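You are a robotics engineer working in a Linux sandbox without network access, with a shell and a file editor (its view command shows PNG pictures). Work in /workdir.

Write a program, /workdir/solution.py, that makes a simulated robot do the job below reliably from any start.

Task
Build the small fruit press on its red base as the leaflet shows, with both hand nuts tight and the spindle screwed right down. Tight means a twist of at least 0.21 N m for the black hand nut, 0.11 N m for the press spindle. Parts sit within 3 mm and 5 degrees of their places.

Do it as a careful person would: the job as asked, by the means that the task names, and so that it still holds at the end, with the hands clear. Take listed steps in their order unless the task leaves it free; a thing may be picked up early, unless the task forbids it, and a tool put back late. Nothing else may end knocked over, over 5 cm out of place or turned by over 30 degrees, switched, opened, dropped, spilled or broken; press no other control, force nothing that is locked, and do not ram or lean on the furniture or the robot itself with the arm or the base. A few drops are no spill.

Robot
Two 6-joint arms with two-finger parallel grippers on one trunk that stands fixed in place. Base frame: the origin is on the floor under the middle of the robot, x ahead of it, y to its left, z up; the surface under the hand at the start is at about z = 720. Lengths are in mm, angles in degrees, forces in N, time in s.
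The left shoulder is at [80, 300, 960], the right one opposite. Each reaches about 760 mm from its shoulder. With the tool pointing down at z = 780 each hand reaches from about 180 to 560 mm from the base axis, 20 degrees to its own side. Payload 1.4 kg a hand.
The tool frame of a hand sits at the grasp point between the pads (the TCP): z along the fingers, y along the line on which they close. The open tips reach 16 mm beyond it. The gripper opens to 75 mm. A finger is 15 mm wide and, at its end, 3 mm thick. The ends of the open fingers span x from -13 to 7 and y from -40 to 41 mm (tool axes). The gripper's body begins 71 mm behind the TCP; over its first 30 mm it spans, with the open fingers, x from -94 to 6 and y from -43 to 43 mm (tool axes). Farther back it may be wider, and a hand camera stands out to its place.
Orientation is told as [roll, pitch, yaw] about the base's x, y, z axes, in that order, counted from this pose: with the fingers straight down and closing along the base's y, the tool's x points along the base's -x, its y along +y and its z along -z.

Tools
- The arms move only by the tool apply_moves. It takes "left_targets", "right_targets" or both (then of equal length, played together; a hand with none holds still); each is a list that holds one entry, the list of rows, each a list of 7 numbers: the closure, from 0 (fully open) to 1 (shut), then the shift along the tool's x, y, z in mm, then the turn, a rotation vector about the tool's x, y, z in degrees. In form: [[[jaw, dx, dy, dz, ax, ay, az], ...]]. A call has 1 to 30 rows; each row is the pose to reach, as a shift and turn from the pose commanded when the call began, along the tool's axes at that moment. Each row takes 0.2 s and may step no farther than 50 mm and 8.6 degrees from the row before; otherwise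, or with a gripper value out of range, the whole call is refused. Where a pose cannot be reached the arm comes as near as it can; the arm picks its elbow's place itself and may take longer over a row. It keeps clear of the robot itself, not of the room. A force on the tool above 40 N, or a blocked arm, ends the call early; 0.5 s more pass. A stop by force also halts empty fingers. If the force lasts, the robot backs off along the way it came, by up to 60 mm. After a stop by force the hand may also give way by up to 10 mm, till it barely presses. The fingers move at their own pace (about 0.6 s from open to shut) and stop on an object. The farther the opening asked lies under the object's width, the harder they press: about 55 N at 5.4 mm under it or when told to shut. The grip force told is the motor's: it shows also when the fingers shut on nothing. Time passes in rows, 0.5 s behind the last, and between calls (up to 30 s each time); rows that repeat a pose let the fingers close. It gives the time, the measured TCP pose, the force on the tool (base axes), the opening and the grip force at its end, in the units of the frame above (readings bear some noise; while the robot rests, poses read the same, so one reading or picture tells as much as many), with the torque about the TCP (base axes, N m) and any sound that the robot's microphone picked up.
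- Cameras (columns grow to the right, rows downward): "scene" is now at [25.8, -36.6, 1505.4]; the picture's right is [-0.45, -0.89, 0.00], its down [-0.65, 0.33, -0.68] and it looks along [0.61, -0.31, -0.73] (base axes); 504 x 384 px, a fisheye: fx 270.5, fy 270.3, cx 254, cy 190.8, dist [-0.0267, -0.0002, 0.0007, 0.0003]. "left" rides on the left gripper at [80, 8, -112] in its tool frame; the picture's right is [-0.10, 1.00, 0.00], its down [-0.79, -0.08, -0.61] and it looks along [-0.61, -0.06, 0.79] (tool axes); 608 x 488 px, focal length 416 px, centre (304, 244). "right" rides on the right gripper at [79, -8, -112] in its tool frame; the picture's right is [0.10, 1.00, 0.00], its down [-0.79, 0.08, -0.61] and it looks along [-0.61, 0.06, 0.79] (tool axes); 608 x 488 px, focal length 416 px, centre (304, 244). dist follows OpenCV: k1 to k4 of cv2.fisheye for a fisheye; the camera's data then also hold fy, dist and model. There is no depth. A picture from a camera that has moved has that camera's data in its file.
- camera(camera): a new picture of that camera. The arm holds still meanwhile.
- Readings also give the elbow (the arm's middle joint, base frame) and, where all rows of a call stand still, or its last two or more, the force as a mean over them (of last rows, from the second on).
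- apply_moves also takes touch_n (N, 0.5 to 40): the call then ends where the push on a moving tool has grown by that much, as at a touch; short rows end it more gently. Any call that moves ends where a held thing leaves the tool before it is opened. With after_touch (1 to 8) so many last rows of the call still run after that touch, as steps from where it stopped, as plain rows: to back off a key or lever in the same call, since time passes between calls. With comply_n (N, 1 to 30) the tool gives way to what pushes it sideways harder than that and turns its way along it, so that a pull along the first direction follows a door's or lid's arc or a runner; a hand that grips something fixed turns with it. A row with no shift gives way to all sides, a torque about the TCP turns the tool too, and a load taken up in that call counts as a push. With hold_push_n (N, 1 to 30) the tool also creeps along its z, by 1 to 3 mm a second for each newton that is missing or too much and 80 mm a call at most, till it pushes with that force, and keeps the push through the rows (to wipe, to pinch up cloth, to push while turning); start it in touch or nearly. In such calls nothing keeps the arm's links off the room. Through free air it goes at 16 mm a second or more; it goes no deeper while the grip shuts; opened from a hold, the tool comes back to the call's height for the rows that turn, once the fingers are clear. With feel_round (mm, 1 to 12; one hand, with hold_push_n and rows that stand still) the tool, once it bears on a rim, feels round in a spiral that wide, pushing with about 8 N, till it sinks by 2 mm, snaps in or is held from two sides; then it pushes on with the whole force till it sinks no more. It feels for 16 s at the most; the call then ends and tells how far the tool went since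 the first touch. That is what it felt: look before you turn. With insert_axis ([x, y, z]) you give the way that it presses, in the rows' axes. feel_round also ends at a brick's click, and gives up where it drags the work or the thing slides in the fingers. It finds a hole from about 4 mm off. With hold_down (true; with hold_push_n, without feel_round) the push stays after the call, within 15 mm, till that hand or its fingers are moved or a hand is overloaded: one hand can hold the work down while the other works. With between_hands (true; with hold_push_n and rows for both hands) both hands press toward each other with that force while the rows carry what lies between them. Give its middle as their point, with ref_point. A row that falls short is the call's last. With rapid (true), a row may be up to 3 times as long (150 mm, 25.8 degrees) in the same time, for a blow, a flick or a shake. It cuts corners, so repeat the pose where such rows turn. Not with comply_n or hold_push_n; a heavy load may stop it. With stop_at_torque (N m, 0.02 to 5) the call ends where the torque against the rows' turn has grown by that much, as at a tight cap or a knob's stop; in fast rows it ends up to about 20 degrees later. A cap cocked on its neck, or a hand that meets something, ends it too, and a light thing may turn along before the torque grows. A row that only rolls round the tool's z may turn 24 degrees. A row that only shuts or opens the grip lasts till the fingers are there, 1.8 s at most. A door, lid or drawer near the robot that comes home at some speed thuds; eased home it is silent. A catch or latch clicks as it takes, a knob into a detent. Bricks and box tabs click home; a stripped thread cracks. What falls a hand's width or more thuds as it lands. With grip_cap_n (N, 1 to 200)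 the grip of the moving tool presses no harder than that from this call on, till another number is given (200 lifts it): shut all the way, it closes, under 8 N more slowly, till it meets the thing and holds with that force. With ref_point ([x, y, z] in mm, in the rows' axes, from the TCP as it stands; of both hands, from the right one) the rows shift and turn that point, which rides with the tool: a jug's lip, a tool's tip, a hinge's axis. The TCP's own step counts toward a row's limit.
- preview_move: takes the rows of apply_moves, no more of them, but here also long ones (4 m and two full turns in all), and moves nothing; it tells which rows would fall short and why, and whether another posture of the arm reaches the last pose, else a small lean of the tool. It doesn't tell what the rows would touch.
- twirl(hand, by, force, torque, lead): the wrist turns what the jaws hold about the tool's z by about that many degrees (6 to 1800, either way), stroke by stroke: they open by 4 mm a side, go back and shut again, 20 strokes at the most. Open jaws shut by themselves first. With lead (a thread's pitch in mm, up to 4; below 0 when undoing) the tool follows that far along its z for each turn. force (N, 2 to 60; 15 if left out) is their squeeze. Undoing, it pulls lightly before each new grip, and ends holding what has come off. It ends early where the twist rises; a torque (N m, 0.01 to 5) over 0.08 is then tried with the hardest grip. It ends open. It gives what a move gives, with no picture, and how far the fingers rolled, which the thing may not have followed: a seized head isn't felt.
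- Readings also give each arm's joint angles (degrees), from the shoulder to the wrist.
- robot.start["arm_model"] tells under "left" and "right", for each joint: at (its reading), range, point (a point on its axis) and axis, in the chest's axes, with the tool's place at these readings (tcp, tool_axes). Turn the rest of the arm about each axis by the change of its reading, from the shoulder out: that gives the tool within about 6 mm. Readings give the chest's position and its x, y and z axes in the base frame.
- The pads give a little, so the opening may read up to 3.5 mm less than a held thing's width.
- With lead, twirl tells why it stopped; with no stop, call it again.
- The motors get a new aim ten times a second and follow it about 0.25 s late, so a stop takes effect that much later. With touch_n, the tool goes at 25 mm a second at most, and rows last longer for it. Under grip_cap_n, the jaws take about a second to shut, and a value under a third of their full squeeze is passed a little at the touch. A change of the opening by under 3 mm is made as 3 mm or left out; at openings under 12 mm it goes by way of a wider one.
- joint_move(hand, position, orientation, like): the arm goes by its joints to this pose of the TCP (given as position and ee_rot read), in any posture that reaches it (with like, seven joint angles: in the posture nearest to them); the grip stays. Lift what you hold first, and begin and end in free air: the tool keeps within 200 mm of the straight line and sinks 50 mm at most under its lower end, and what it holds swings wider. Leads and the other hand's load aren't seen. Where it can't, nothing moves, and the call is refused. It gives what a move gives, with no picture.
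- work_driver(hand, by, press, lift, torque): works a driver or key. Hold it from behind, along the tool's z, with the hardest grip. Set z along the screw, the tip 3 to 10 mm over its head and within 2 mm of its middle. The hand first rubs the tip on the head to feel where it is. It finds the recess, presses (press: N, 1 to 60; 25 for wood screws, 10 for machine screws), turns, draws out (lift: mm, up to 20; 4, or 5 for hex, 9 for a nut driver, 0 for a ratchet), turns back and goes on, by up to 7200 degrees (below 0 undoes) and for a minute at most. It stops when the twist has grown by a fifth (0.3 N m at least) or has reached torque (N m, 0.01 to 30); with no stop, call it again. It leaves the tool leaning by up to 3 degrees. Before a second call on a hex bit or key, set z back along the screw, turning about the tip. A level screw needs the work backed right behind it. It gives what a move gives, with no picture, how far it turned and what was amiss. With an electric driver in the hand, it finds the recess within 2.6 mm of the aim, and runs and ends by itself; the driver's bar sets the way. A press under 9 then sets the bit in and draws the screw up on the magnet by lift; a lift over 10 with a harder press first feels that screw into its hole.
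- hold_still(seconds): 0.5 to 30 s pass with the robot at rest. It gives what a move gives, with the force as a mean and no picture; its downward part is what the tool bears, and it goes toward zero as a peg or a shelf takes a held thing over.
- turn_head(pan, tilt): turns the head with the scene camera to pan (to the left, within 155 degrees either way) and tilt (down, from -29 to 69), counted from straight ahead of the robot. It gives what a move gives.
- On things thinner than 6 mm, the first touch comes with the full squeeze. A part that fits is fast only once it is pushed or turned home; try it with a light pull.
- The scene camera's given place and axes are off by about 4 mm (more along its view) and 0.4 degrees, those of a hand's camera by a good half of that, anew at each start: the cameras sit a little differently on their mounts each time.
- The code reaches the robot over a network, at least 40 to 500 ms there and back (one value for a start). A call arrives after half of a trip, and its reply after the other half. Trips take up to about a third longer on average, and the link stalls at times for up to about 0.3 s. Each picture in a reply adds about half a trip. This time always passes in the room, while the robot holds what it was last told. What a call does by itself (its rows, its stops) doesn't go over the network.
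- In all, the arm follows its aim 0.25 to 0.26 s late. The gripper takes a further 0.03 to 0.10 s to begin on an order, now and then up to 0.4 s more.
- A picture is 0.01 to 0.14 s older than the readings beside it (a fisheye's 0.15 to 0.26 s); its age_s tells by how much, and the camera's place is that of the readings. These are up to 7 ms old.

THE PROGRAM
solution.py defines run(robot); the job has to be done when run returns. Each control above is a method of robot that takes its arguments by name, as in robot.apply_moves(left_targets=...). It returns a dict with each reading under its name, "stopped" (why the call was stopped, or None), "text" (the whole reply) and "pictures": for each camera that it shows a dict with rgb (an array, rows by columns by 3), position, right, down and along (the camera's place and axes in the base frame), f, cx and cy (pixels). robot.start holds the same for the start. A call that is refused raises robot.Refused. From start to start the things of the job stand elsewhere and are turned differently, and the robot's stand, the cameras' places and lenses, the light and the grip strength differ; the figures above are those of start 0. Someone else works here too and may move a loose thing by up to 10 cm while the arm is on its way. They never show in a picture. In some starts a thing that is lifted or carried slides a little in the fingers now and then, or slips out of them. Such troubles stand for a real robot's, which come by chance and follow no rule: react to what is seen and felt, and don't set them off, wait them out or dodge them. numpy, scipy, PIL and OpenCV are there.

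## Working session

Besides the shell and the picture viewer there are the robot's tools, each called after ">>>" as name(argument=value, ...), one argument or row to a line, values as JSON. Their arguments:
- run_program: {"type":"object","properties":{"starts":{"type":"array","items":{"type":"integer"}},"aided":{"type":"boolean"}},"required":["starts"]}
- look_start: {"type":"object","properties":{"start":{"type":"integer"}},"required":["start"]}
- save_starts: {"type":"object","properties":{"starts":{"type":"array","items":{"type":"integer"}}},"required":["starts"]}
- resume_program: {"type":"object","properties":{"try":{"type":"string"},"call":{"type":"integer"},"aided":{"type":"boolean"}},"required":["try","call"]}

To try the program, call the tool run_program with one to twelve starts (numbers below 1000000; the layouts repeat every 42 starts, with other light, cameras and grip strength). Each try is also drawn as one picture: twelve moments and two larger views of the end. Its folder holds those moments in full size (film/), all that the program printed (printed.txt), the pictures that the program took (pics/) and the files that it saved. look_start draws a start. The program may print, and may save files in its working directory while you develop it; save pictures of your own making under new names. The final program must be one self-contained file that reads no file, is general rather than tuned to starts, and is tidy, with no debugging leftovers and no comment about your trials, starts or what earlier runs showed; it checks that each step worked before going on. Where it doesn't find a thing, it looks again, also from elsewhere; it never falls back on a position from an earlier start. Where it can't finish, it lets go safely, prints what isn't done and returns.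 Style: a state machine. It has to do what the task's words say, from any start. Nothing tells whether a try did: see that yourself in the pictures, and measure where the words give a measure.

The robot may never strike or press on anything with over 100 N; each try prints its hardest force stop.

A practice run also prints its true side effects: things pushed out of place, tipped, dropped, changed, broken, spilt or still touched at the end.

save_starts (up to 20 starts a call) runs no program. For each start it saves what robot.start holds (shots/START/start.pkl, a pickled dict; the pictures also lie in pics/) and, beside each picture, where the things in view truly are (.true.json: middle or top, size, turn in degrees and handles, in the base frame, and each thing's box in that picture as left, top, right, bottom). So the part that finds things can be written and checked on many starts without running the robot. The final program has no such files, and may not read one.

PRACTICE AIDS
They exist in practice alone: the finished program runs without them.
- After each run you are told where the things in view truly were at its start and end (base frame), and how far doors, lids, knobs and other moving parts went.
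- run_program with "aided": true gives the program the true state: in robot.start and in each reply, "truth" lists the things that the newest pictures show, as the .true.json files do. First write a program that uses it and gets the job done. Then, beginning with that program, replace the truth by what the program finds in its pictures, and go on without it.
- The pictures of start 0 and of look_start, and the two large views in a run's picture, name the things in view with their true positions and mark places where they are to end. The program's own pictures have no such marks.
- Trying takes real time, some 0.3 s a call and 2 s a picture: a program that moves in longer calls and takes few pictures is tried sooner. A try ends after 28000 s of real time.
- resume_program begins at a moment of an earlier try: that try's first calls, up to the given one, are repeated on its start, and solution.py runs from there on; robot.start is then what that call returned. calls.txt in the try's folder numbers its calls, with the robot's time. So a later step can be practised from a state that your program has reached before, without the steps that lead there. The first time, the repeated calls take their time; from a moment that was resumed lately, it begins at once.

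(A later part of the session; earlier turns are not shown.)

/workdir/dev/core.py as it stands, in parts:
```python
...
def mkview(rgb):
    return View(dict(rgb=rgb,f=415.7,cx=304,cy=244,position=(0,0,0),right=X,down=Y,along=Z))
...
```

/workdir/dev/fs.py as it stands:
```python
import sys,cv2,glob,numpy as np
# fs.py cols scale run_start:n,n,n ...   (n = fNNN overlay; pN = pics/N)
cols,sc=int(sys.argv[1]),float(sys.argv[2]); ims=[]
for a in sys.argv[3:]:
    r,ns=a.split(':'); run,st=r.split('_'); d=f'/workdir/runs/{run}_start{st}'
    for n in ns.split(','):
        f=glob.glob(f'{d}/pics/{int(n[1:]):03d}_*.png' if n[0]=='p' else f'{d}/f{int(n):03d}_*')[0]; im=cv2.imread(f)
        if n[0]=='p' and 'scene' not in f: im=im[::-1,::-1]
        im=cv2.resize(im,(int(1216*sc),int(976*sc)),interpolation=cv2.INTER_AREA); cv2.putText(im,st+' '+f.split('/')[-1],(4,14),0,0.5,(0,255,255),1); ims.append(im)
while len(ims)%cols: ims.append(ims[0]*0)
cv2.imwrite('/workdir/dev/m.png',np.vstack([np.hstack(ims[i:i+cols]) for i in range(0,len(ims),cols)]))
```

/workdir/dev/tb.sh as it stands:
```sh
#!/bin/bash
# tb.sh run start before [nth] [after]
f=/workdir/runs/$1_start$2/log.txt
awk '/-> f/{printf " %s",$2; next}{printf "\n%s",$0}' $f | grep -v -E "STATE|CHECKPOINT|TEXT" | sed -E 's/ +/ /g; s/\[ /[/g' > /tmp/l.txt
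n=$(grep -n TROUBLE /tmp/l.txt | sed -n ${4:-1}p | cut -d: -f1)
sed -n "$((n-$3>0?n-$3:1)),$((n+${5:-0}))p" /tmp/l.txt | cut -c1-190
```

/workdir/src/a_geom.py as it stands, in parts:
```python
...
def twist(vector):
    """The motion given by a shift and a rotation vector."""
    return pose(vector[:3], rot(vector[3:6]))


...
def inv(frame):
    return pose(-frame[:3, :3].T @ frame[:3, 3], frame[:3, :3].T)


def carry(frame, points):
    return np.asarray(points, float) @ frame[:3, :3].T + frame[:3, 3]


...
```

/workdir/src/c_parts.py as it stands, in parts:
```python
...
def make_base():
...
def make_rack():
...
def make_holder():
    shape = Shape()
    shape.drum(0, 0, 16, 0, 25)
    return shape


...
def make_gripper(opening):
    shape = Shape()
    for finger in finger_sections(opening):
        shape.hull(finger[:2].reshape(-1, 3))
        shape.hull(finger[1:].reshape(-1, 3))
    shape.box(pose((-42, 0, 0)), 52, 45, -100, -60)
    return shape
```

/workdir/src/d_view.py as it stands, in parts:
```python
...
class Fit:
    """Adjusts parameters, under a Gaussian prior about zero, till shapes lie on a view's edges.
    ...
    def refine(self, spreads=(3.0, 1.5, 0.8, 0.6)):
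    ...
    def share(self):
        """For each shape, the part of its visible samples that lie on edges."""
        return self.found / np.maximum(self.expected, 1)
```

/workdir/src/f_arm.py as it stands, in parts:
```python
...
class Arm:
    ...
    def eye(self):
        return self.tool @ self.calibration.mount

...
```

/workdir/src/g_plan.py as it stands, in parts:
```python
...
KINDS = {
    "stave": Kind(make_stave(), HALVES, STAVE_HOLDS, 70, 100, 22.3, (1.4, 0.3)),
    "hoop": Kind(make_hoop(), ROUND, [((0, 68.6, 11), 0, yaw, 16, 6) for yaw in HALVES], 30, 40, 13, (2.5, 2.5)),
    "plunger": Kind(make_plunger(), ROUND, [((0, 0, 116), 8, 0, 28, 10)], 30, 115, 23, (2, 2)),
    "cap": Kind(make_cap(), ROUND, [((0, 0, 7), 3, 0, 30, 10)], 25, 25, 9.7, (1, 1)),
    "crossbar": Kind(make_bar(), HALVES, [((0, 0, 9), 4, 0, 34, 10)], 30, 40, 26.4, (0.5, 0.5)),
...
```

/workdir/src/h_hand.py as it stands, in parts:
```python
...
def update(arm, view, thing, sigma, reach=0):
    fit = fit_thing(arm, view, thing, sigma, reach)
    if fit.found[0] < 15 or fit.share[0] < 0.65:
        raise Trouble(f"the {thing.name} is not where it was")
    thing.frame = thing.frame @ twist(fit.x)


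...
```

View /workdir/dev/m.png

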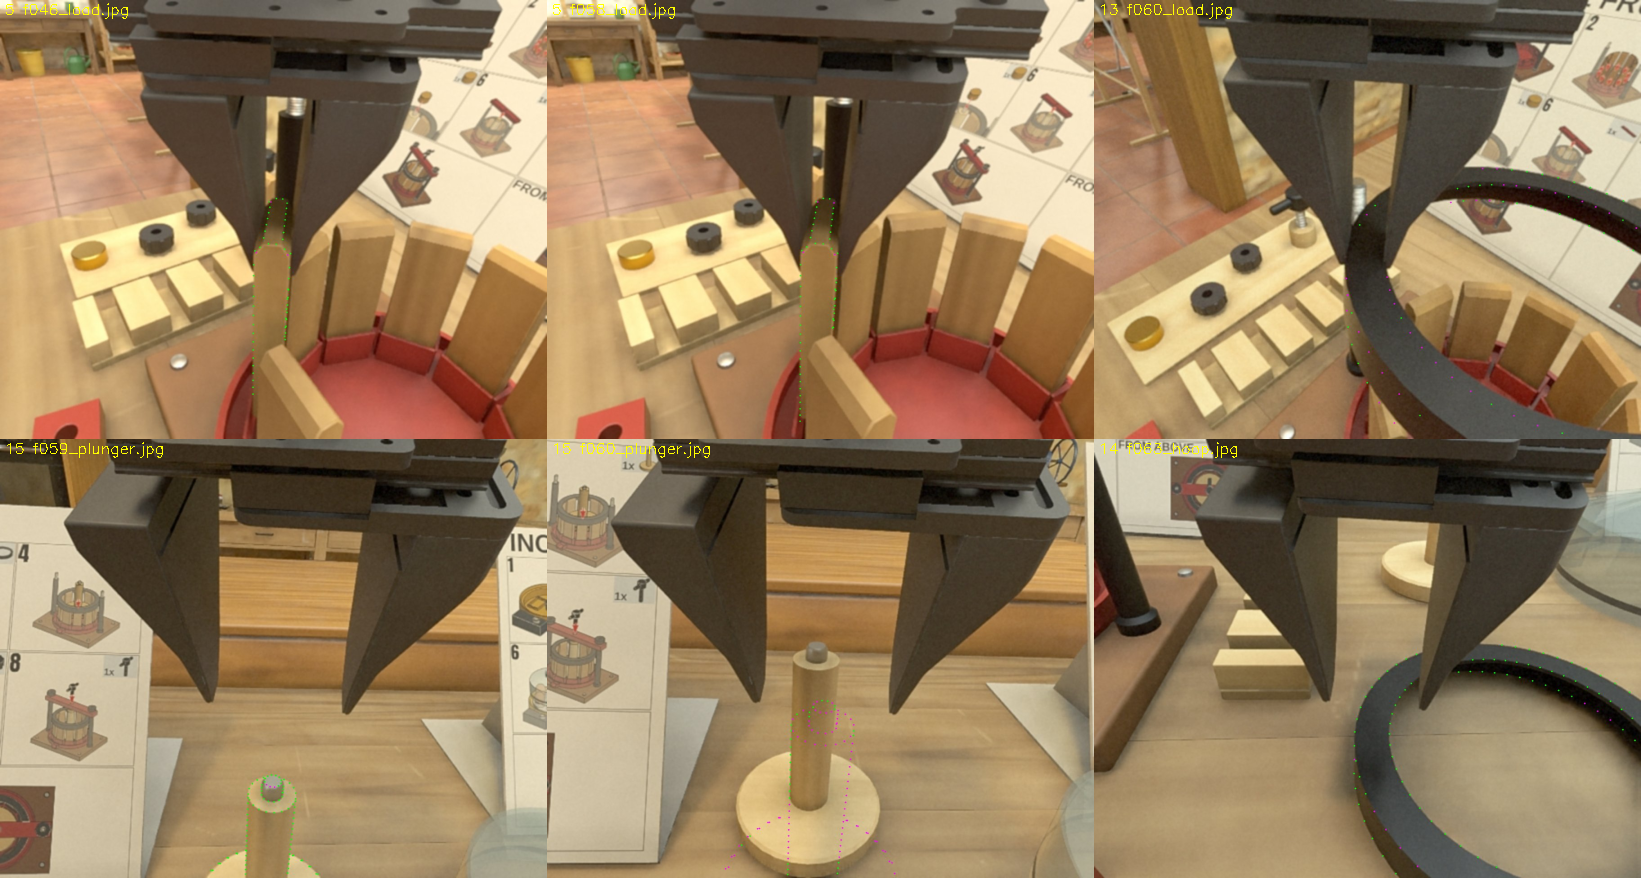

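```bash
cd /workdir; echo 14; dev/tb.sh 030 14 30 2 0 | grep -v -E "base |route"| cut -c1-150; echo 6; dev/tb.sh 030 6 22 1| cut -c1-150;  dev/tb.sh 030 6 14 2| cut -c1-150; echo 7; dev/tb.sh 030 7 12| cut -c1-150; echo 10;  dev/tb.sh 030 10 8| cut -c1-150
```

```text
14
946 grasp err [0.46 -0.14 0.3 -0.12 0.19 -0.1 ]
947 opening 26.8
949 lifted [579.19 -379.17 867.41] 26.8 [-1.3 0.4 -2.2]
958 HELD [0.73 0.46 -2.97] 1 est 0.6 op 26.8
959 load plunger [0.58 -0.06 -0.4 -0.02 0.16 0.01] [96] [0.86] wide [0.61 -0.07 -0.43 -0.03 0.15 0.01] [97] [0.87] op 26.8 f071
959 hover 136.0 [-4.16 1.18 134.29 0.14 0.81 0.41]
969 HELD [1.45 2.13 -0.96] 0 est 0.14 op 26.8
970 load plunger [0.59 -0.04 -0.48 -0.02 0.13 0.01] [98] [0.88] wide [0.65 -0.03 -0.55 -0.02 0.12 0.01] [97] [0.87] op 26.8 f072
970 hover 36 [0.24 -0.32 36.9 0.15 -0.09 0.16]
978 peck [0. 0.] [0. 0.] [16.77 -1.47 35.14 -0.36 -3.28 0.08] [0.3 1.7 6.2]
988 peck [0. 0.] [-1.8 0.88] [16.47 -0.84 34.78 -0.43 -3.38 0.02] [0.2 1.7 7.7]
999 peck [0. 0.] [-3.6 1.39] [10.04 0.5 34.64 -0.12 -2.48 0.17] [0.6 1.6 8.3]
1010 peck [0. 0.] [-5.4 1.09] [7.77 0.91 34.16 -0.11 -2.48 0.11] [2.1 2.3 10.8]
1023 peck [0. 0.] [-7.2 0.54] [5.3 1.6 33.92 -0.03 -2.27 0.27] [1.6 3.4 11.6]
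1027 HELD [-2.58 1.45 -0.79] 7 est 0.54 op 26.8
1028 load plunger [0.73 0.09 -0.58 -0.37 1.18 0.12] [61] [0.56] wide [-1.06 -0.08 -1.37 0.35 8.43 -0.11] [80] [0.8] op 26.8
1028 SLID f073
1042 peck [0. 0.] [-9. -0.42] [6.1 0.36 34.6 -0.12 -2.9 0.16] [-1.6 1.4 11.6]
1053 peck [0. 0.] [-10.8 -0.64] [8.42 0.46 34.29 -0.09 -3.49 0.06] [-0.4 3.5 12.6]
1064 peck [0. 0.] [-12.6 -0.91] [4.42 0.04 35.11 0.13 -3.09 0.34] [2.1 5.8 12.9]
1075 peck [0. 0.] [-14.4 -0.93] [0.91 -0.54 35.05 0.11 -2.49 0.11] [1.2 4.7 13. ]
1085 peck [-0.6 0.4] [-14.94 -0.61] [-5.66 -1.52 34.91 -0.4 -1.92 -0.32] [-0.6 4.1 14.7]
1093 peck [-0.6 0.4] [-13.14 0.54] [-6.23 0.11 34.35 -0.24 -1.42 -0.29] [-0.6 4. 15.3]
1096 HELD [1.92 5.01 0.18] 3 est 1.11 op 26.8
1097 load plunger [0.73 0.02 -0.67 0.28 2.69 -0.14] [82] [0.88] wide [0.74 -0. -0.69 0.28 2.7 -0.12] [83] [0.89] op 26.8 f074
1105 peck [-0.6 0.4] [-11.34 0.72] [2.14 0.43 33.15 -0.1 -2.78 -0.02] [-0.9 3.2 15.5]
1110 STOP stopped in row 8 (right hand): the arm was blocked; the commanded pose is now the measured one []
1110 TROUBLE the right arm was stopped: stopped in row 8 (right hand): the arm was blocked; the commanded pose is now the measured one
6
917 HELD [-0.26 -0.39 -2.04] 2 est 1.35 op 33.9
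918 load crossbar [1.26 -0.12 -0.14 -0.1 0.1 -0.12] [83] [0.9] wide [1.78 -0.13 -0.52 -0.09 0.06 -0.12] [86] [0.93] op 33.9 f070
918 base right [0. 0. 0. 0. 0. 0.] [0] [0.]
918 hover 59.4 [-2. 0.76 48.86 0.71 1.27 -0.02]
927 HELD [1.58 -0.5 -1.11] 1 est 0.7 op 33.9
928 load crossbar [1.34 -0.13 -0.18 -0.09 0.09 -0.11] [85] [0.92] wide [1.82 -0.14 -0.54 -0.08 0.06 -0.12] [86] [0.93] op 33.9 f071
928 base right [0. 0. 0. 0. 0. 0.] [0] [0.]
928 hover 39.4 [0.35 1.66 37.41 0.56 0.4 -0.26]
928 route 1 13.82 [45. 45.]
936 base left [0.7 0.96 -0.18 0.03 0.18 -0.01] [82] [0.88]
936 fit crossbar [-1.36 -1.46 -0.28 0.22 0.31 -0.26] [107] [0.86] f072
936 route 1 11.26 [30.01 45. ]
951 wiggle 2 [0.88 -0.3 27.11 -1.12 -0.09 0.17] [2.9 2.2 3.1]
956 wiggle 3 [2.7 -1.58 27.3 -0.91 -0.24 -0.14] [0.2 -0.2 0.5]
961 wiggle 4 [3.59 -2.25 27.63 -1.3 -0.64 -0.36] [7.3 1.8 1.7]
966 wiggle 5 [6.03 -4.18 27.58 -1.02 -0.93 -0.21] [3.9 0.5 1.5]
970 wiggle 6 [6.69 -4.65 27.34 -1.36 -1.18 0.05] [3.8 0.3 2. ]
976 wiggle 7 [8.77 -4.88 27.74 -1.41 -1.23 -0.27] [5.8 1.4 -0.5]
981 wiggle 8 [9.99 -6.33 27.26 -1.15 -1.22 -0.12] [2.6 0.2 1.1]
987 wiggle 9 [11.26 -5.32 26.75 -1.56 -1.43 -0.17] [-3.9 -3. -1.2]
992 wiggle 10 [12.51 -4.99 27.4 -1.45 -1.63 -0.03] [6.3 0.3 2.7]
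997 wiggle 11 [14.09 -8.48 27.54 -1.79 -1.74 -0.1 ] [2.7 -1.3 1.6]
1002 TROUBLE the crossbar does not go on
1056 route 1 25.32 [44.68 45. ]
1063 route 18 0.5 [45. 45.]
1067 fit nut [-0.66 3.8 0.65 -0.05 0.06 0. ] [64] [0.85] f077
1069 fit nut [0.3 0.32 -0.28 0.06 0.06 -0. ] [59] [0.79] f078
1072 grasp err [-0.38 -0.54 -0.18 0.14 0.05 -0.17]
1073 opening 29.4
1076 lifted [497.16 249.04 774.29] 29.4 [0.4 0.1 -1.6]
1076 route 4 5.43 [23.81 15.71]
1084 HELD [-1.05 0.04 -2.46] 0 est 0.7 op 29.4
1084 load nut [-0.16 0.07 0.3 -0.04 -0.09 0.01] [41] [0.82] wide [-0.23 0.06 0.41 -0.04 -0.15 0.01] [41] [0.82] op 29.4 f079
1084 base left [0.7 -0.49 -0.8 0.18 -0.13 0.24] [12 34] [0.67 0.62]
1084 hover 32.2 [2.08 -2.76 32.56 -0.62 -0.3 0.14]
1096 landed [0. 0.] [0.54 -0.14 11.07 -0.2 -0.28 -0.58] [4.1 -3.8 4.7]
1108 turned 9.75 pulled [0.5 0.81 11.93 0. 1.51 -140.85] [-5.1 1.8 -7.3]
1112 TROUBLE the left arm can't reach there
7
1148 stroke 4 140.21 6.34 [-0.11 -0.08 0.03] 31.1
1164 stroke 5 140.06 5.76 [-0.16 -0.34 0.05] 31.1
1181 stroke 6 139.79 5.18 [0.04 0.03 0.07] 30.5
1196 stroke 7 139.6 4.6 [0.1 0.21 0.06] 30.0
1201 base left [-0.19 0.32 -0.39 0.07 -0.03 0.08] [8 38] [0.89 0.72]
1201 gauge nut [-0.31 -0.09 -0.09 -12.68] [57] [0.8] h 4.5 f082
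1213 stroke 8 140.16 3.92 [-0.09 -0.11 0.09] 29.1
1227 stroke 9 139.91 3.34 [-0.09 0.13 -0.01] 29.1
1246 stroke 10 140.06 2.75 [-0.08 0.09 -0.03] 29.1
1263 stroke 11 139.84 2.17 [-0.05 0.03 -0.01] 29.1
1269 base left [-0.03 0.36 -0.43 0.1 -0.05 0.24] [8 37] [0.89 0.77]
1269 gauge nut [-0.01 -0.22 0.27 -16. ] [22] [0.31] h 2.43 f083
1269 TROUBLE the nut is not on its thread
10
927 lifted [444.73 250.23 779.01] 29.2 [-0.4 0.7 -0.9]
927 route 4 2.93 [29.4 5.71]
935 HELD [0.98 1.29 -0.54] 0 est 0.15 op 29.2
936 load nut [-0.39 -0.03 0.36 0.02 -0.27 -0.01] [49] [0.98] wide [-0.48 -0.04 0.51 0.01 -0.34 -0.01] [49] [0.98] op 29.2 f076
936 base left [0.51 1.32 -1.66 0.21 0.07 0.15] [9 47] [0.5 0.76]
936 hover 22.2 [-2.17 -1.03 22.1 0.28 0.01 -0.04]
943 landed [0. 0.] [0.51 -0.05 11.57 -1.28 -0.28 -0.06] [-3.6 2.4 2.2]
945 STOP stopped in row 5 (left hand): the force on the tool passed its limit at 40 N (the readings are from after the stop); the commanded pose is no
945 TROUBLE the left arm was stopped: stopped in row 5 (left hand): the force on the tool passed its limit at 40 N (the readings are from after the st
```

```bash
cd /workdir; grep -E "OVERVIEW" runs/030_start14/log.txt | cut -c1-700| tail -1; sed -n '/TROUBLE/,$p' runs/030_start14/log.txt | grep -E "MOVE|peck|pressed|CHECK |HELD|SLID|load" | head -14 | cut -c1-170; grep -n "fit \|load " runs/030_start14/log.txt | tail -1 >/dev/null; python3 dev/fs.py 3 0.45 030_14:67,68,72 030_6:72 030_7:82,83
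```

```text
885 OVERVIEW [('cap', 477, 225, 733, -90, 0), ('crossbar', 323, -82, 729, -94, 0), ('hoop', 380, -358, 730, -93, 0), ('nut', 537, 213, 736, -90, 0), ('nut', 595, 237, 736, -90, 0), ('plunger', 586, -376, 789, -75, 0), ('stave', 411, -59, 796, 0, 0), ('stave', 423, -96, 796, 36, 0), ('stave', 423, -20, 796, -36, 0), ('stave', 455, -119, 796, 72, 0), ('stave', 455, 3, 796, -72, 0), ('stave', 472, -78, 765, 108, 106), ('stave', 495, 3, 796, 72, 0), ('stave', 526, -21, 796, 36, 0), ('stave', 527, -96, 796, -36, 0), ('stave', 539, -58, 796, 0, 0)]
858   HELD [  -1.51   12.14 -123.68] 0 est 8.94 op 0.0
885 MOVE hoop right 15.25 16 15 [ 380. -358.  720.] [475.  -59.  830.8] 0.0
911   HELD [ 1.64  3.13 -2.26] 2 est 1.52 op 14.4
913   load hoop [-1.5   0.22  0.24  0.05  0.35 -0.07] [59] [0.88] wide [-1.59  0.21  0.31  0.06  0.32 -0.01] [59] [0.88] op 14.4
922   HELD [ 3.22  1.08 -1.79] 0 est 0.21 op 14.4
923   load hoop [-1.44  0.25  0.2   0.03  0.34 -0.06] [60] [0.9] wide [-1.54  0.22  0.3   0.06  0.32 -0.  ] [60] [0.9] op 14.4
928   peck [0. 0.] [0. 0.] [-0.88 -0.72  3.81  0.03  0.28 -0.1 ] [ 0.4  0.5 -1.3]
931   pressed [ 2.08 -0.08  0.08  0.06 -0.61 -0.1 ] [-0.6 -0.2  1.7]
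936 CHECK hoop [ 0.88 -0.88 -1.05 -0.15  0.06  0.  ] [67] [0.89]
936 MOVE plunger right 2.05 28 25 [ 586. -376.  720.] [475.  -59.  745.8] 0.0
958   HELD [ 0.73  0.46 -2.97] 1 est 0.6 op 26.8
959   load plunger [ 0.58 -0.06 -0.4  -0.02  0.16  0.01] [96] [0.86] wide [ 0.61 -0.07 -0.43 -0.03  0.15  0.01] [97] [0.87] op 26.8
969   HELD [ 1.45  2.13 -0.96] 0 est 0.14 op 26.8
970   load plunger [ 0.59 -0.04 -0.48 -0.02  0.13  0.01] [98] [0.88] wide [ 0.65 -0.03 -0.55 -0.02  0.12  0.01] [97] [0.87] op 26.8
```

View /workdir/dev/m.png

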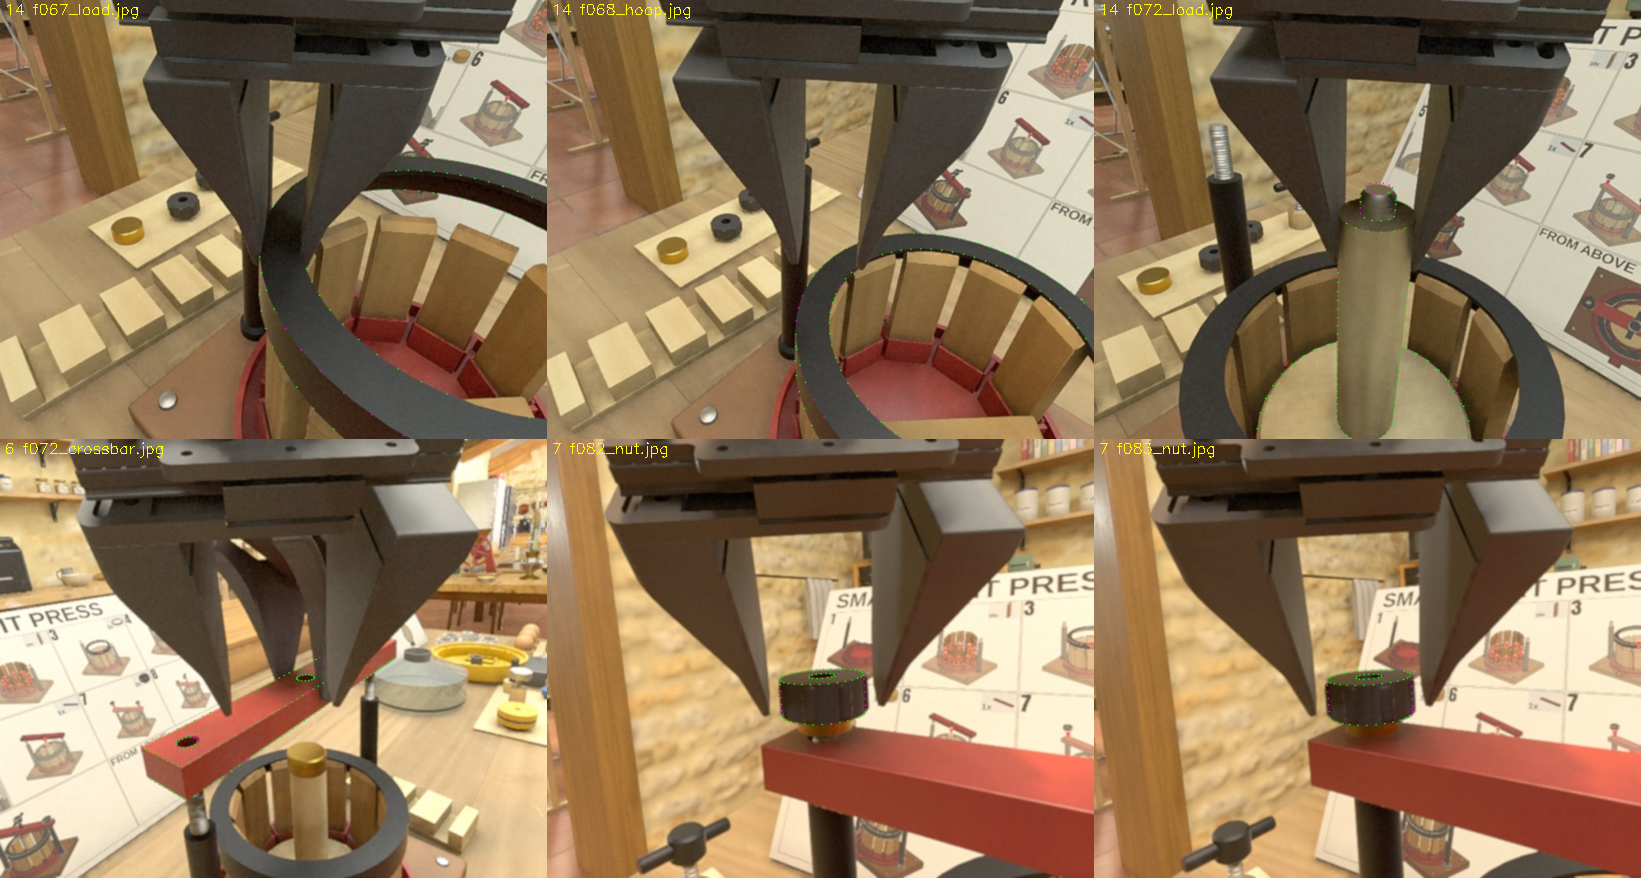

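```bash
cd /workdir; for s in 4 5 6 7 8 9 10 11 12 13 14 15; do echo -n "$s: "; awk '/MOVE/{if(m)printf "%s:%d ",m,n; n=0; m=""; if($3=="stave") m=substr($4,1,1) ($6==31?"W":"T") $7} /rock/{n++} END{if(m)printf "%s:%d",m,n; print ""}' runs/030_start$s/log.txt; done; grep -h "CHECK stave" runs/030_start*/log.txt | awk '{s=$NF; gsub(/[\[\]]/,"",s); if(s<0.75) print}' | cut -c1-100;  awk '/MOVE/{c++} c==8' runs/030_start14/log.txt | grep -v -E "STATE|route|->" | cut -c1-150
```

```text
4: 
5: rW30:1 rW30:1 rW40:2 rW5:1 lW25:2 rW30:1 rW30:1 rT10:1 rT20:12
6: rW25:1 rW30:1 lW10:1 rW5:1 lW25:1 rW35:1 rW30:1 rT10:2 lW20:1 lT25:1 
7: rW30:2 rW30:1 rW40:1 rW5:1 lW25:1 rW30:1 rW30:2 rT10:1 rT20:1 lT25:1 
8: rW30:1 rW35:1 rW40:1 rW5:1 lW25:2 rW30:1 rW30:1 rT10:1 rT25:1 lT30:2 
9: rW25:1 rW30:1 rW40:1 rW5:1 lW25:1 rW25:1 rW30:1 rT10:1 rT20:9 lT25:1 
10: rW30:1 rW30:1 lT40:1 rW5:1 lW25:1 rW30:1 rW30:1 lW45:2 lW20:1 lT25:1 
11: rW30:2 rW30:1 rW40:1 rW5:1 lW20:1 rW30:23 rW30:1 lW40:2 rT20:15 lT25:1 
12: rW30:1 rW35:1 lT40:66 rW5:1 lW25:1 rW30:1 rW30:1 rT10:1 rT25:1 lT30:1 
13: rW30:1 rW30:1 lT40:2 rW10:1 lW25:2 rW30:1 rW30:1 lW45:6 rT25:1 lT25:1 
14: rW30:1 rW30:1 rT40:1 rW10:1 lW25:1 rW30:1 rW30:2 lW45:9 rT25:3 lT25:1 
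15: rW30:2 rW30:1 rT40:1 rW5:1 lW25:1 rW30:1 rW30:1 lW45:2 lW20:1 lT25:2 
693 CHECK stave [ 0.6  -1.64 -1.7   0.37  0.84  0.14] [29] [0.54]
543 MOVE stave left -10.51 31 45 [531. 115. 728.] [ 494.96 -120.44  745.8 ] 0.0
553   fit stave [-0.39  1.58  0.04  0.06  0.04  0.21] [50] [1.]
555   fit stave [0.49 0.31 0.13 0.04 0.13 0.01] [43] [1.]
557   grasp err [-0.96  0.56 -0.39 -0.2  -0.25 -0.07]
559   opening 29.9
562   lifted [526.03 117.7  905.62] 29.9 [ 0.  -0.1 -1. ]
569   HELD [ 1.04  2.35 -1.21] 1 est 0.3 op 29.9
569   load stave [ 1.32 -0.16  0.06  0.32  0.93 -0.23] [51] [0.94] wide [ 1.09 -0.22  0.38  0.26  1.51 -0.19] [50] [0.94] op 29.9
569   base left [ 1.65 -0.36  1.78 -0.06  0.11  0.06] [25] [0.62]
569   hover 125.3 [ -0.15  -0.66 124.37  -0.58   0.69   0.41]
580   HELD [1.85 0.28 1.12] 1 est 0.22 op 29.9
581   load stave [ 1.28 -0.15  0.14  0.3   1.01 -0.21] [51] [0.94] wide [ 1.08 -0.21  0.38  0.24  1.5  -0.18] [49] [0.92] op 29.9
581   base left [ 1.48  0.1   1.32 -0.03  0.1  -0.05] [21] [0.95]
581   hover 35.3 [ 3.45  1.21 36.2  -0.02 -0.18  0.21]
584   start [ 0.64 -3.44 29.35 -2.93 -0.09  0.04]
589   rock 0 [ 7.46  9.63 21.44  1.23 -2.    0.23] [ 2.9 -0.8  1.3]
594   HELD [0.14 1.58 0.94] 2 est 0.56 op 29.9
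596   load stave [ 1.33 -0.11  0.06  0.29  0.97 -0.21] [52] [0.98] wide [ 1.1  -0.19  0.35  0.22  1.49 -0.17] [50] [0.94] op 29.9
598   start [-0.64  2.53 29.25  2.87  0.08  0.03]
603   rock 1 [ 8.53 -2.25 20.28  0.37 -1.82 -0.32] [-7.   4.7  1.5]
607   HELD [-1.16  0.09  0.41] 2 est 0.8 op 30.1
607   load stave [ 1.71 -0.2  -0.5   0.3   1.33 -0.21] [50] [0.94] wide [ 1.52 -0.28 -0.26  0.21  2.   -0.15] [49] [0.94] op 30.1
611   start [ 1.43 -1.31 30.41 -2.9  -0.16  0.12]
617   rock 2 [ 7.95  8.45 22.01  1.22 -2.08  0.04] [ 4.9 -2.5  1.2]
620   HELD [0.29 0.53 0.2 ] 1 est 0.24 op 30.1
621   load stave [ 1.4  -0.1  -0.08  0.29  0.85 -0.21] [53] [0.98] wide [ 1.21 -0.15  0.18  0.23  1.4  -0.17] [51] [0.96] op 30.1
623   start [ 1.03  1.83 27.75  2.87  0.16 -0.08]
628   rock 3 [ 8.48 -1.23 20.94  0.63 -1.95 -0.53] [-0.9  0.3  1.1]
632   HELD [-0.92  1.05  0.8 ] 1 est 0.62 op 29.9
633   load stave [ 1.73 -0.18 -0.57  0.28  1.24 -0.2 ] [51] [0.96] wide [ 0.41 -0.4   1.48  0.03  4.85 -0.03] [42] [0.84] op 29.9
635   start [-0.07 -2.54 30.49 -2.75 -0.35 -0.13]
640   rock 4 [ 6.3   8.06 22.2   1.04 -1.98 -0.08] [ 5.5 -3.4  2.9]
644   HELD [0.04 0.42 0.57] 1 est 0.22 op 29.9
644   load stave [ 1.44 -0.09 -0.19  0.25  0.92 -0.18] [53] [1.] wide [ 0.92 -0.61  0.63  0.08  7.95 -0.06] [43] [0.86] op 29.9
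646   start [-1.23  2.24 28.18  2.91  0.02 -0.16]
651   rock 5 [ 8.49 -1.86 20.61  0.28 -1.98 -0.56] [-3.7  1.2  1.7]
655   HELD [-1.78  0.02  0.74] 2 est 1.12 op 29.9
656   load stave [ 1.74 -0.16 -0.69  0.27  1.28 -0.19] [51] [0.96] wide [ 1.56 -0.23 -0.46  0.2   1.93 -0.14] [49] [0.94] op 29.9
658   start [ 1.28 -2.59 29.05 -3.16 -0.03  0.24]
663   rock 6 [ 7.08 10.35 22.15  1.4  -1.63  0.38] [ 3.7 -1.7  3. ]
666   HELD [0.9  1.29 0.32] 1 est 0.41 op 29.9
667   load stave [ 1.35 -0.09 -0.07  0.21  1.14 -0.15] [52] [0.98] wide [ 1.12 -0.14  0.21  0.17  1.73 -0.12] [50] [0.94] op 29.9
669   start [-1.66  3.32 29.55  2.96  0.06  0.16]
675   rock 7 [ 9.06 -0.26 21.14  0.46 -1.85 -0.4 ] [ 2.7 -2.3  1.8]
678   HELD [-1.44  0.61  0.69] 1 est 0.58 op 29.9
679   load stave [ 1.69 -0.17 -0.62  0.25  1.48 -0.17] [51] [0.96] wide [ 1.49 -0.23 -0.4   0.17  2.2  -0.12] [50] [0.96] op 29.9
682   start [ 2.12 -3.32 29.28 -2.91 -0.01 -0.12]
687   rock 8 [11.05  6.32 16.59  1.4  -1.93 -0.3 ] [ 6.9 -5.7 -0.6]
689   pressed [10.82  5.22  8.11  1.21 -1.93 -0.32] [-1.6  1.2  2.5]
693   base left [-1.16  0.16  0.29 -0.02 -0.08 -0.01] [20] [1.]
693   fit stave [ 0.6  -1.64 -1.7   0.37  0.84  0.14] [29] [0.54]
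693 CHECK stave [ 0.6  -1.64 -1.7   0.37  0.84  0.14] [29] [0.54]
693 CHECKPOINT s9 call 273 t 520.4
```

```bash
cd /workdir; cat > dev/w2.py <<'E'
import re,glob,numpy as np
for f in sorted(glob.glob('/workdir/runs/030*/log.txt')):
    L=open(f).read().split('\n'); cur=None; out=[]; last=None
    for i,l in enumerate(L):
        if 'MOVE' in l: cur=l.split()[2:4]+l.split()[5:7]; last=0
        if 'HELD' in l and '[' in l:
            v=np.array(re.findall(r'-?\d+\.?\d*',l.split('HELD')[1]),float)
            if abs(v[2]-last)>5.5 or (v[3]-v[4])>3.5: out.append(f"{'/'.join(cur)} dz{v[2]:.0f} tilt{v[3]:.0f} {'found' if 'SLID' in L[i+2] else 'MISSED'}")
            elif 'SLID' in L[i+2]: out.append(f"(false {cur[0]})")
    print(f[-11:-8],out)
E
python3 dev/w2.py
```

```text
t10 []
t11 ['(false stave)', '(false stave)', '(false stave)', '(false stave)']
t12 ['(false stave)']
t13 ['stave/left/31/25 dz-6 tilt1 found', 'hoop/right/16/15 dz-9 tilt4 found']
t14 ['hoop/right/16/15 dz-124 tilt0 MISSED', 'plunger/right/28/25 dz-1 tilt7 found']
t15 ['(false stave)', '(false stave)', 'hoop/right/16/10 dz-8 tilt4 MISSED', 'hoop/right/16/10 dz-7 tilt2 MISSED', '(false plunger)']
rt4 []
rt5 ['(false stave)', '(false stave)']
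rt6 ['(false stave)', '(false stave)', 'nut/left/32/25 dz6 tilt2 MISSED', 'nut/left/32/25 dz8 tilt2 MISSED', 'nut/left/32/25 dz10 tilt2 MISSED']
rt7 ['(false nut)', '(false nut)']
rt8 ['hoop/right/16/10 dz-9 tilt4 MISSED', 'hoop/right/16/10 dz-8 tilt3 MISSED', 'hoop/right/16/10 dz-7 tilt1 found']
rt9 ['stave/left/12/25 dz-6 tilt1 MISSED', 'stave/left/12/25 dz-6 tilt1 found', '(false hoop)']
```

```bash
cd /workdir
cat > dev/off.py <<'E'
from core import *
import json
def SHOW(*a): pass
KIND={'oak stave':'stave','iron hoop':'hoop','wooden plunger':'plunger','brass thrust cap':'cap','black hand nut':'nut','red crossbar':'crossbar','press spindle':'spindle'}
MID={'stave':50,'hoop':10,'plunger':69.5,'cap':7,'crossbar':9,'nut':10,'spindle':37}
SH={k:v.shape for k,v in KINDS.items()}; SH.update(base=make_base(),rack=make_rack(),holder=make_holder())
def pic(d,n,side):
    f=f'{d}/pics/{n:03d}_{side}'; j=json.load(open(f+'.json')); rgb=cv2.imread(f+'.png')[...,::-1]
    return rgb,j
def looks(pat):
    for f in sorted(glob.glob(f'/workdir/runs/{pat}/looks.pkl')):
        d=f.rsplit('/',1)[0]
        for L in pickle.load(open(f,'rb')): L['dir']=d; L['st']=d.split('start')[1]; yield L
def viewof(L): return mkview(pic(L['dir'],L['n'],L['side'])[0])
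def screens_of(L,eye,skip,load=None):
    hand=inv(L['mount']); S=[(make_gripper(L['opening']),hand,1.5)]
    for n,fr,built,isload in L['things']:
        if n in SH and not skip(n,built,isload): S.append((SH[n],hand@L['as_taken'] if isload else inv(eye)@fr,1.5))
    return S
E
cat > dev/w3.py <<'E'
from off import *
out=[]; first=None; prev=None
for L in looks('030*'):
    if not L['load']: first=None; continue
    if first is None: first=L['as_taken']; k=0
    k+=1
    if k>3: continue
    v=viewof(L); eye=L['tool']@L['mount']; W=L['things'][0][1]
    f=Fit(v,[SH['base']],lambda x:[inv(eye@twist(x))@W],[1.5,1.5,1.5,.25,.25,.25],screens_of(L,eye,lambda n,b,l:n=='base')).refine()
    if f.found[0]<40: continue
    tool=eye@twist(f.x)@inv(L['mount']); hand=inv(L['mount']); S=screens_of(L,eye,lambda n,b,l:l)
    t=Fit(v,[SH[L['load']]],lambda x:[hand@twist(x)@first],[1.5,.4,1.5,.3,1.5,.25],S).refine((5,3,2,1.2,.8,.6))
    w=Fit(v,[SH[L['load']]],lambda x:[hand@twist(x)@first],[5,.4,5,.5,5,.5],S,t.x).refine((2,1.2,.8,.6))
    c=lambda H: carry(tool@H,MID[L['load']]*Z)
    T=[q for q in L['truth'] if KIND.get(q['name'])==L['load']]
    if not T: continue
    q=min(T,key=lambda q:np.linalg.norm(q['centre']-c(first)))
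    out.append(dict(st=L['st'],n=L['n'],k=k,side=L['side'],load=L['load'],op=L['opening'],tool=tool,first=first,true=np.array(q['centre']),tilt=q['tilt'],a=c(first),t=c(twist(t.x)@first),w=c(twist(w.x)@first),tx=t.x,wx=w.x,share=(t.share[0],w.share[0])))
pickle.dump(out,open('/workdir/dev/w3.pkl','wb'))
E
cd dev; time python3 w3.py; cat > w4.py <<'E'
from off import *
O=pickle.load(open('w3.pkl','rb')); off=np.array([0.3,1.3,0])
def kind(o): return o['load']+('T' if o['load']=='stave' and o['op']<20 else '')
for K in sorted({kind(o) for o in O}):
    R=[]
    for o in O:
        if kind(o)!=K or o['k']>2 or abs((o['true']-o['a'])[2])>4.5: continue
        y=o['tool'][:3,1]; B=np.array([np.cross(y,Z),y,Z])
        R.append(np.r_[B@(o['true']-off-o['a']),B@(o['true']-off-o['t']),B@(o['true']-off-o['w']),o['tx'][[0,2,4]],o['wx'][[0,2,4]]])
    R=np.array(R); print(K,len(R)); np.set_printoptions(precision=1); print('  mean',*R.mean(0).reshape(-1,3)); print('  sd  ',*R.std(0).reshape(-1,3))
E
python3 w4.py
```

```text
Traceback (most recent call last):
  File "/workdir/dev/w3.py", line 8, in <module>
    v=viewof(L); eye=L['tool']@L['mount']; W=L['things'][0][1]
  File "/workdir/dev/off.py", line 14, in viewof
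    def viewof(L): return mkview(pic(L['dir'],L['n'],L['side'])[0])
                                 ~~~^^^^^^^^^^^^^^^^^^^^^^^^^^^
  File "/workdir/dev/off.py", line 8, in pic
    f=f'{d}/pics/{n:03d}_{side}'; j=json.load(open(f+'.json')); rgb=cv2.imread(f+'.png')[...,::-1]
                                              ~~~~^^^^^^^^^^^
FileNotFoundError: [Errno 2] No such file or directory: '/workdir/runs/030_start10/pics/074_right.json'

real	0m0.431s
user	0m0.521s
sys	0m0.044s
Traceback (most recent call last):
  File "/workdir/dev/w4.py", line 2, in <module>
    O=pickle.load(open('w3.pkl','rb')); off=np.array([0.3,1.3,0])
                  ~~~~^^^^^^^^^^^^^^^
FileNotFoundError: [Errno 2] No such file or directory: 'w3.pkl'
```

```bash
cd /workdir; ls runs/030_start10/pics | sed -n '7,60p' | grep png | tr '\n' ' '; grep camera runs/030_start10/calls.txt | head -28 | awk '{printf "%s ",$1}'; cat runs/030_start10/pics/007_left.json
```

```text
003_scene.png 005_left.png 008_left.png 010_left.png 013_left.png 017_right.png 019_right.png 022_right.png 025_right.png 032_left.png 034_left.png 039_right.png 042_right.png 044_scene.png 048_left.png 050_left.png 053_left.png 055_left.png 058_left.png 060_left.png 066_right.png 068_right.png 071_right.png 073_right.png 076_right.png 078_right.png 084_right.png 3 5 7 9 11 14 16 18 20 25 27 31 33 35 38 40 42 44 46 48 52 54 56 58 60 62 66 68 cat: runs/030_start10/pics/007_left.json: No such file or directory
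```

```bash
cd /workdir; ls; wc -l src/*.py dev/*.py
```

```text
__pycache__
dev
mk.sh
pics
runs
shots
solution.py
src
start0
    81 src/a_geom.py
   105 src/b_shape.py
   168 src/c_parts.py
   197 src/d_view.py
   166 src/e_chain.py
   338 src/f_arm.py
   147 src/g_plan.py
   224 src/h_hand.py
   181 src/i_screw.py
   143 src/k_job.py
    37 dev/ba0.py
    21 dev/core.py
    52 dev/devlog.py
    24 dev/dims.py
    57 dev/e1.py
    27 dev/e10.py
    52 dev/e2.py
    16 dev/e3.py
    15 dev/e4.py
    22 dev/e5.py
    32 dev/e6.py
    29 dev/e7.py
    21 dev/e8.py
    22 dev/e9.py
    11 dev/ecommon.py
    11 dev/fing.py
    13 dev/fing2.py
    12 dev/fing3.py
     4 dev/frs.py
    11 dev/fs.py
    64 dev/j1.py
    32 dev/kin.py
    20 dev/lay.py
    53 dev/lib0.py
    52 dev/lib1.py
    10 dev/mm.py
    36 dev/models0.py
     7 dev/mont.py
    19 dev/off.py
    69 dev/parts_p.py
    19 dev/plot.py
    14 dev/rect.py
    18 dev/setup.py
    10 dev/t1.py
    18 dev/t2.py
    13 dev/t3.py
    34 dev/t4.py
    13 dev/t5.py
    23 dev/t6.py
     8 dev/t7.py
    42 dev/t8.py
    21 dev/u1.py
    27 dev/u2.py
    13 dev/u3.py
    24 dev/u4.py
    11 dev/u5.py
    17 dev/u6.py
     7 dev/u7.py
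     8 dev/u8.py
     7 dev/u9.py
    13 dev/v1.py
    19 dev/v2.py
    10 dev/v3.py
    10 dev/w1.py
    10 dev/w2.py
    19 dev/w3.py
    10 dev/w4.py
     9 dev/zoom.py
  3048 total
```

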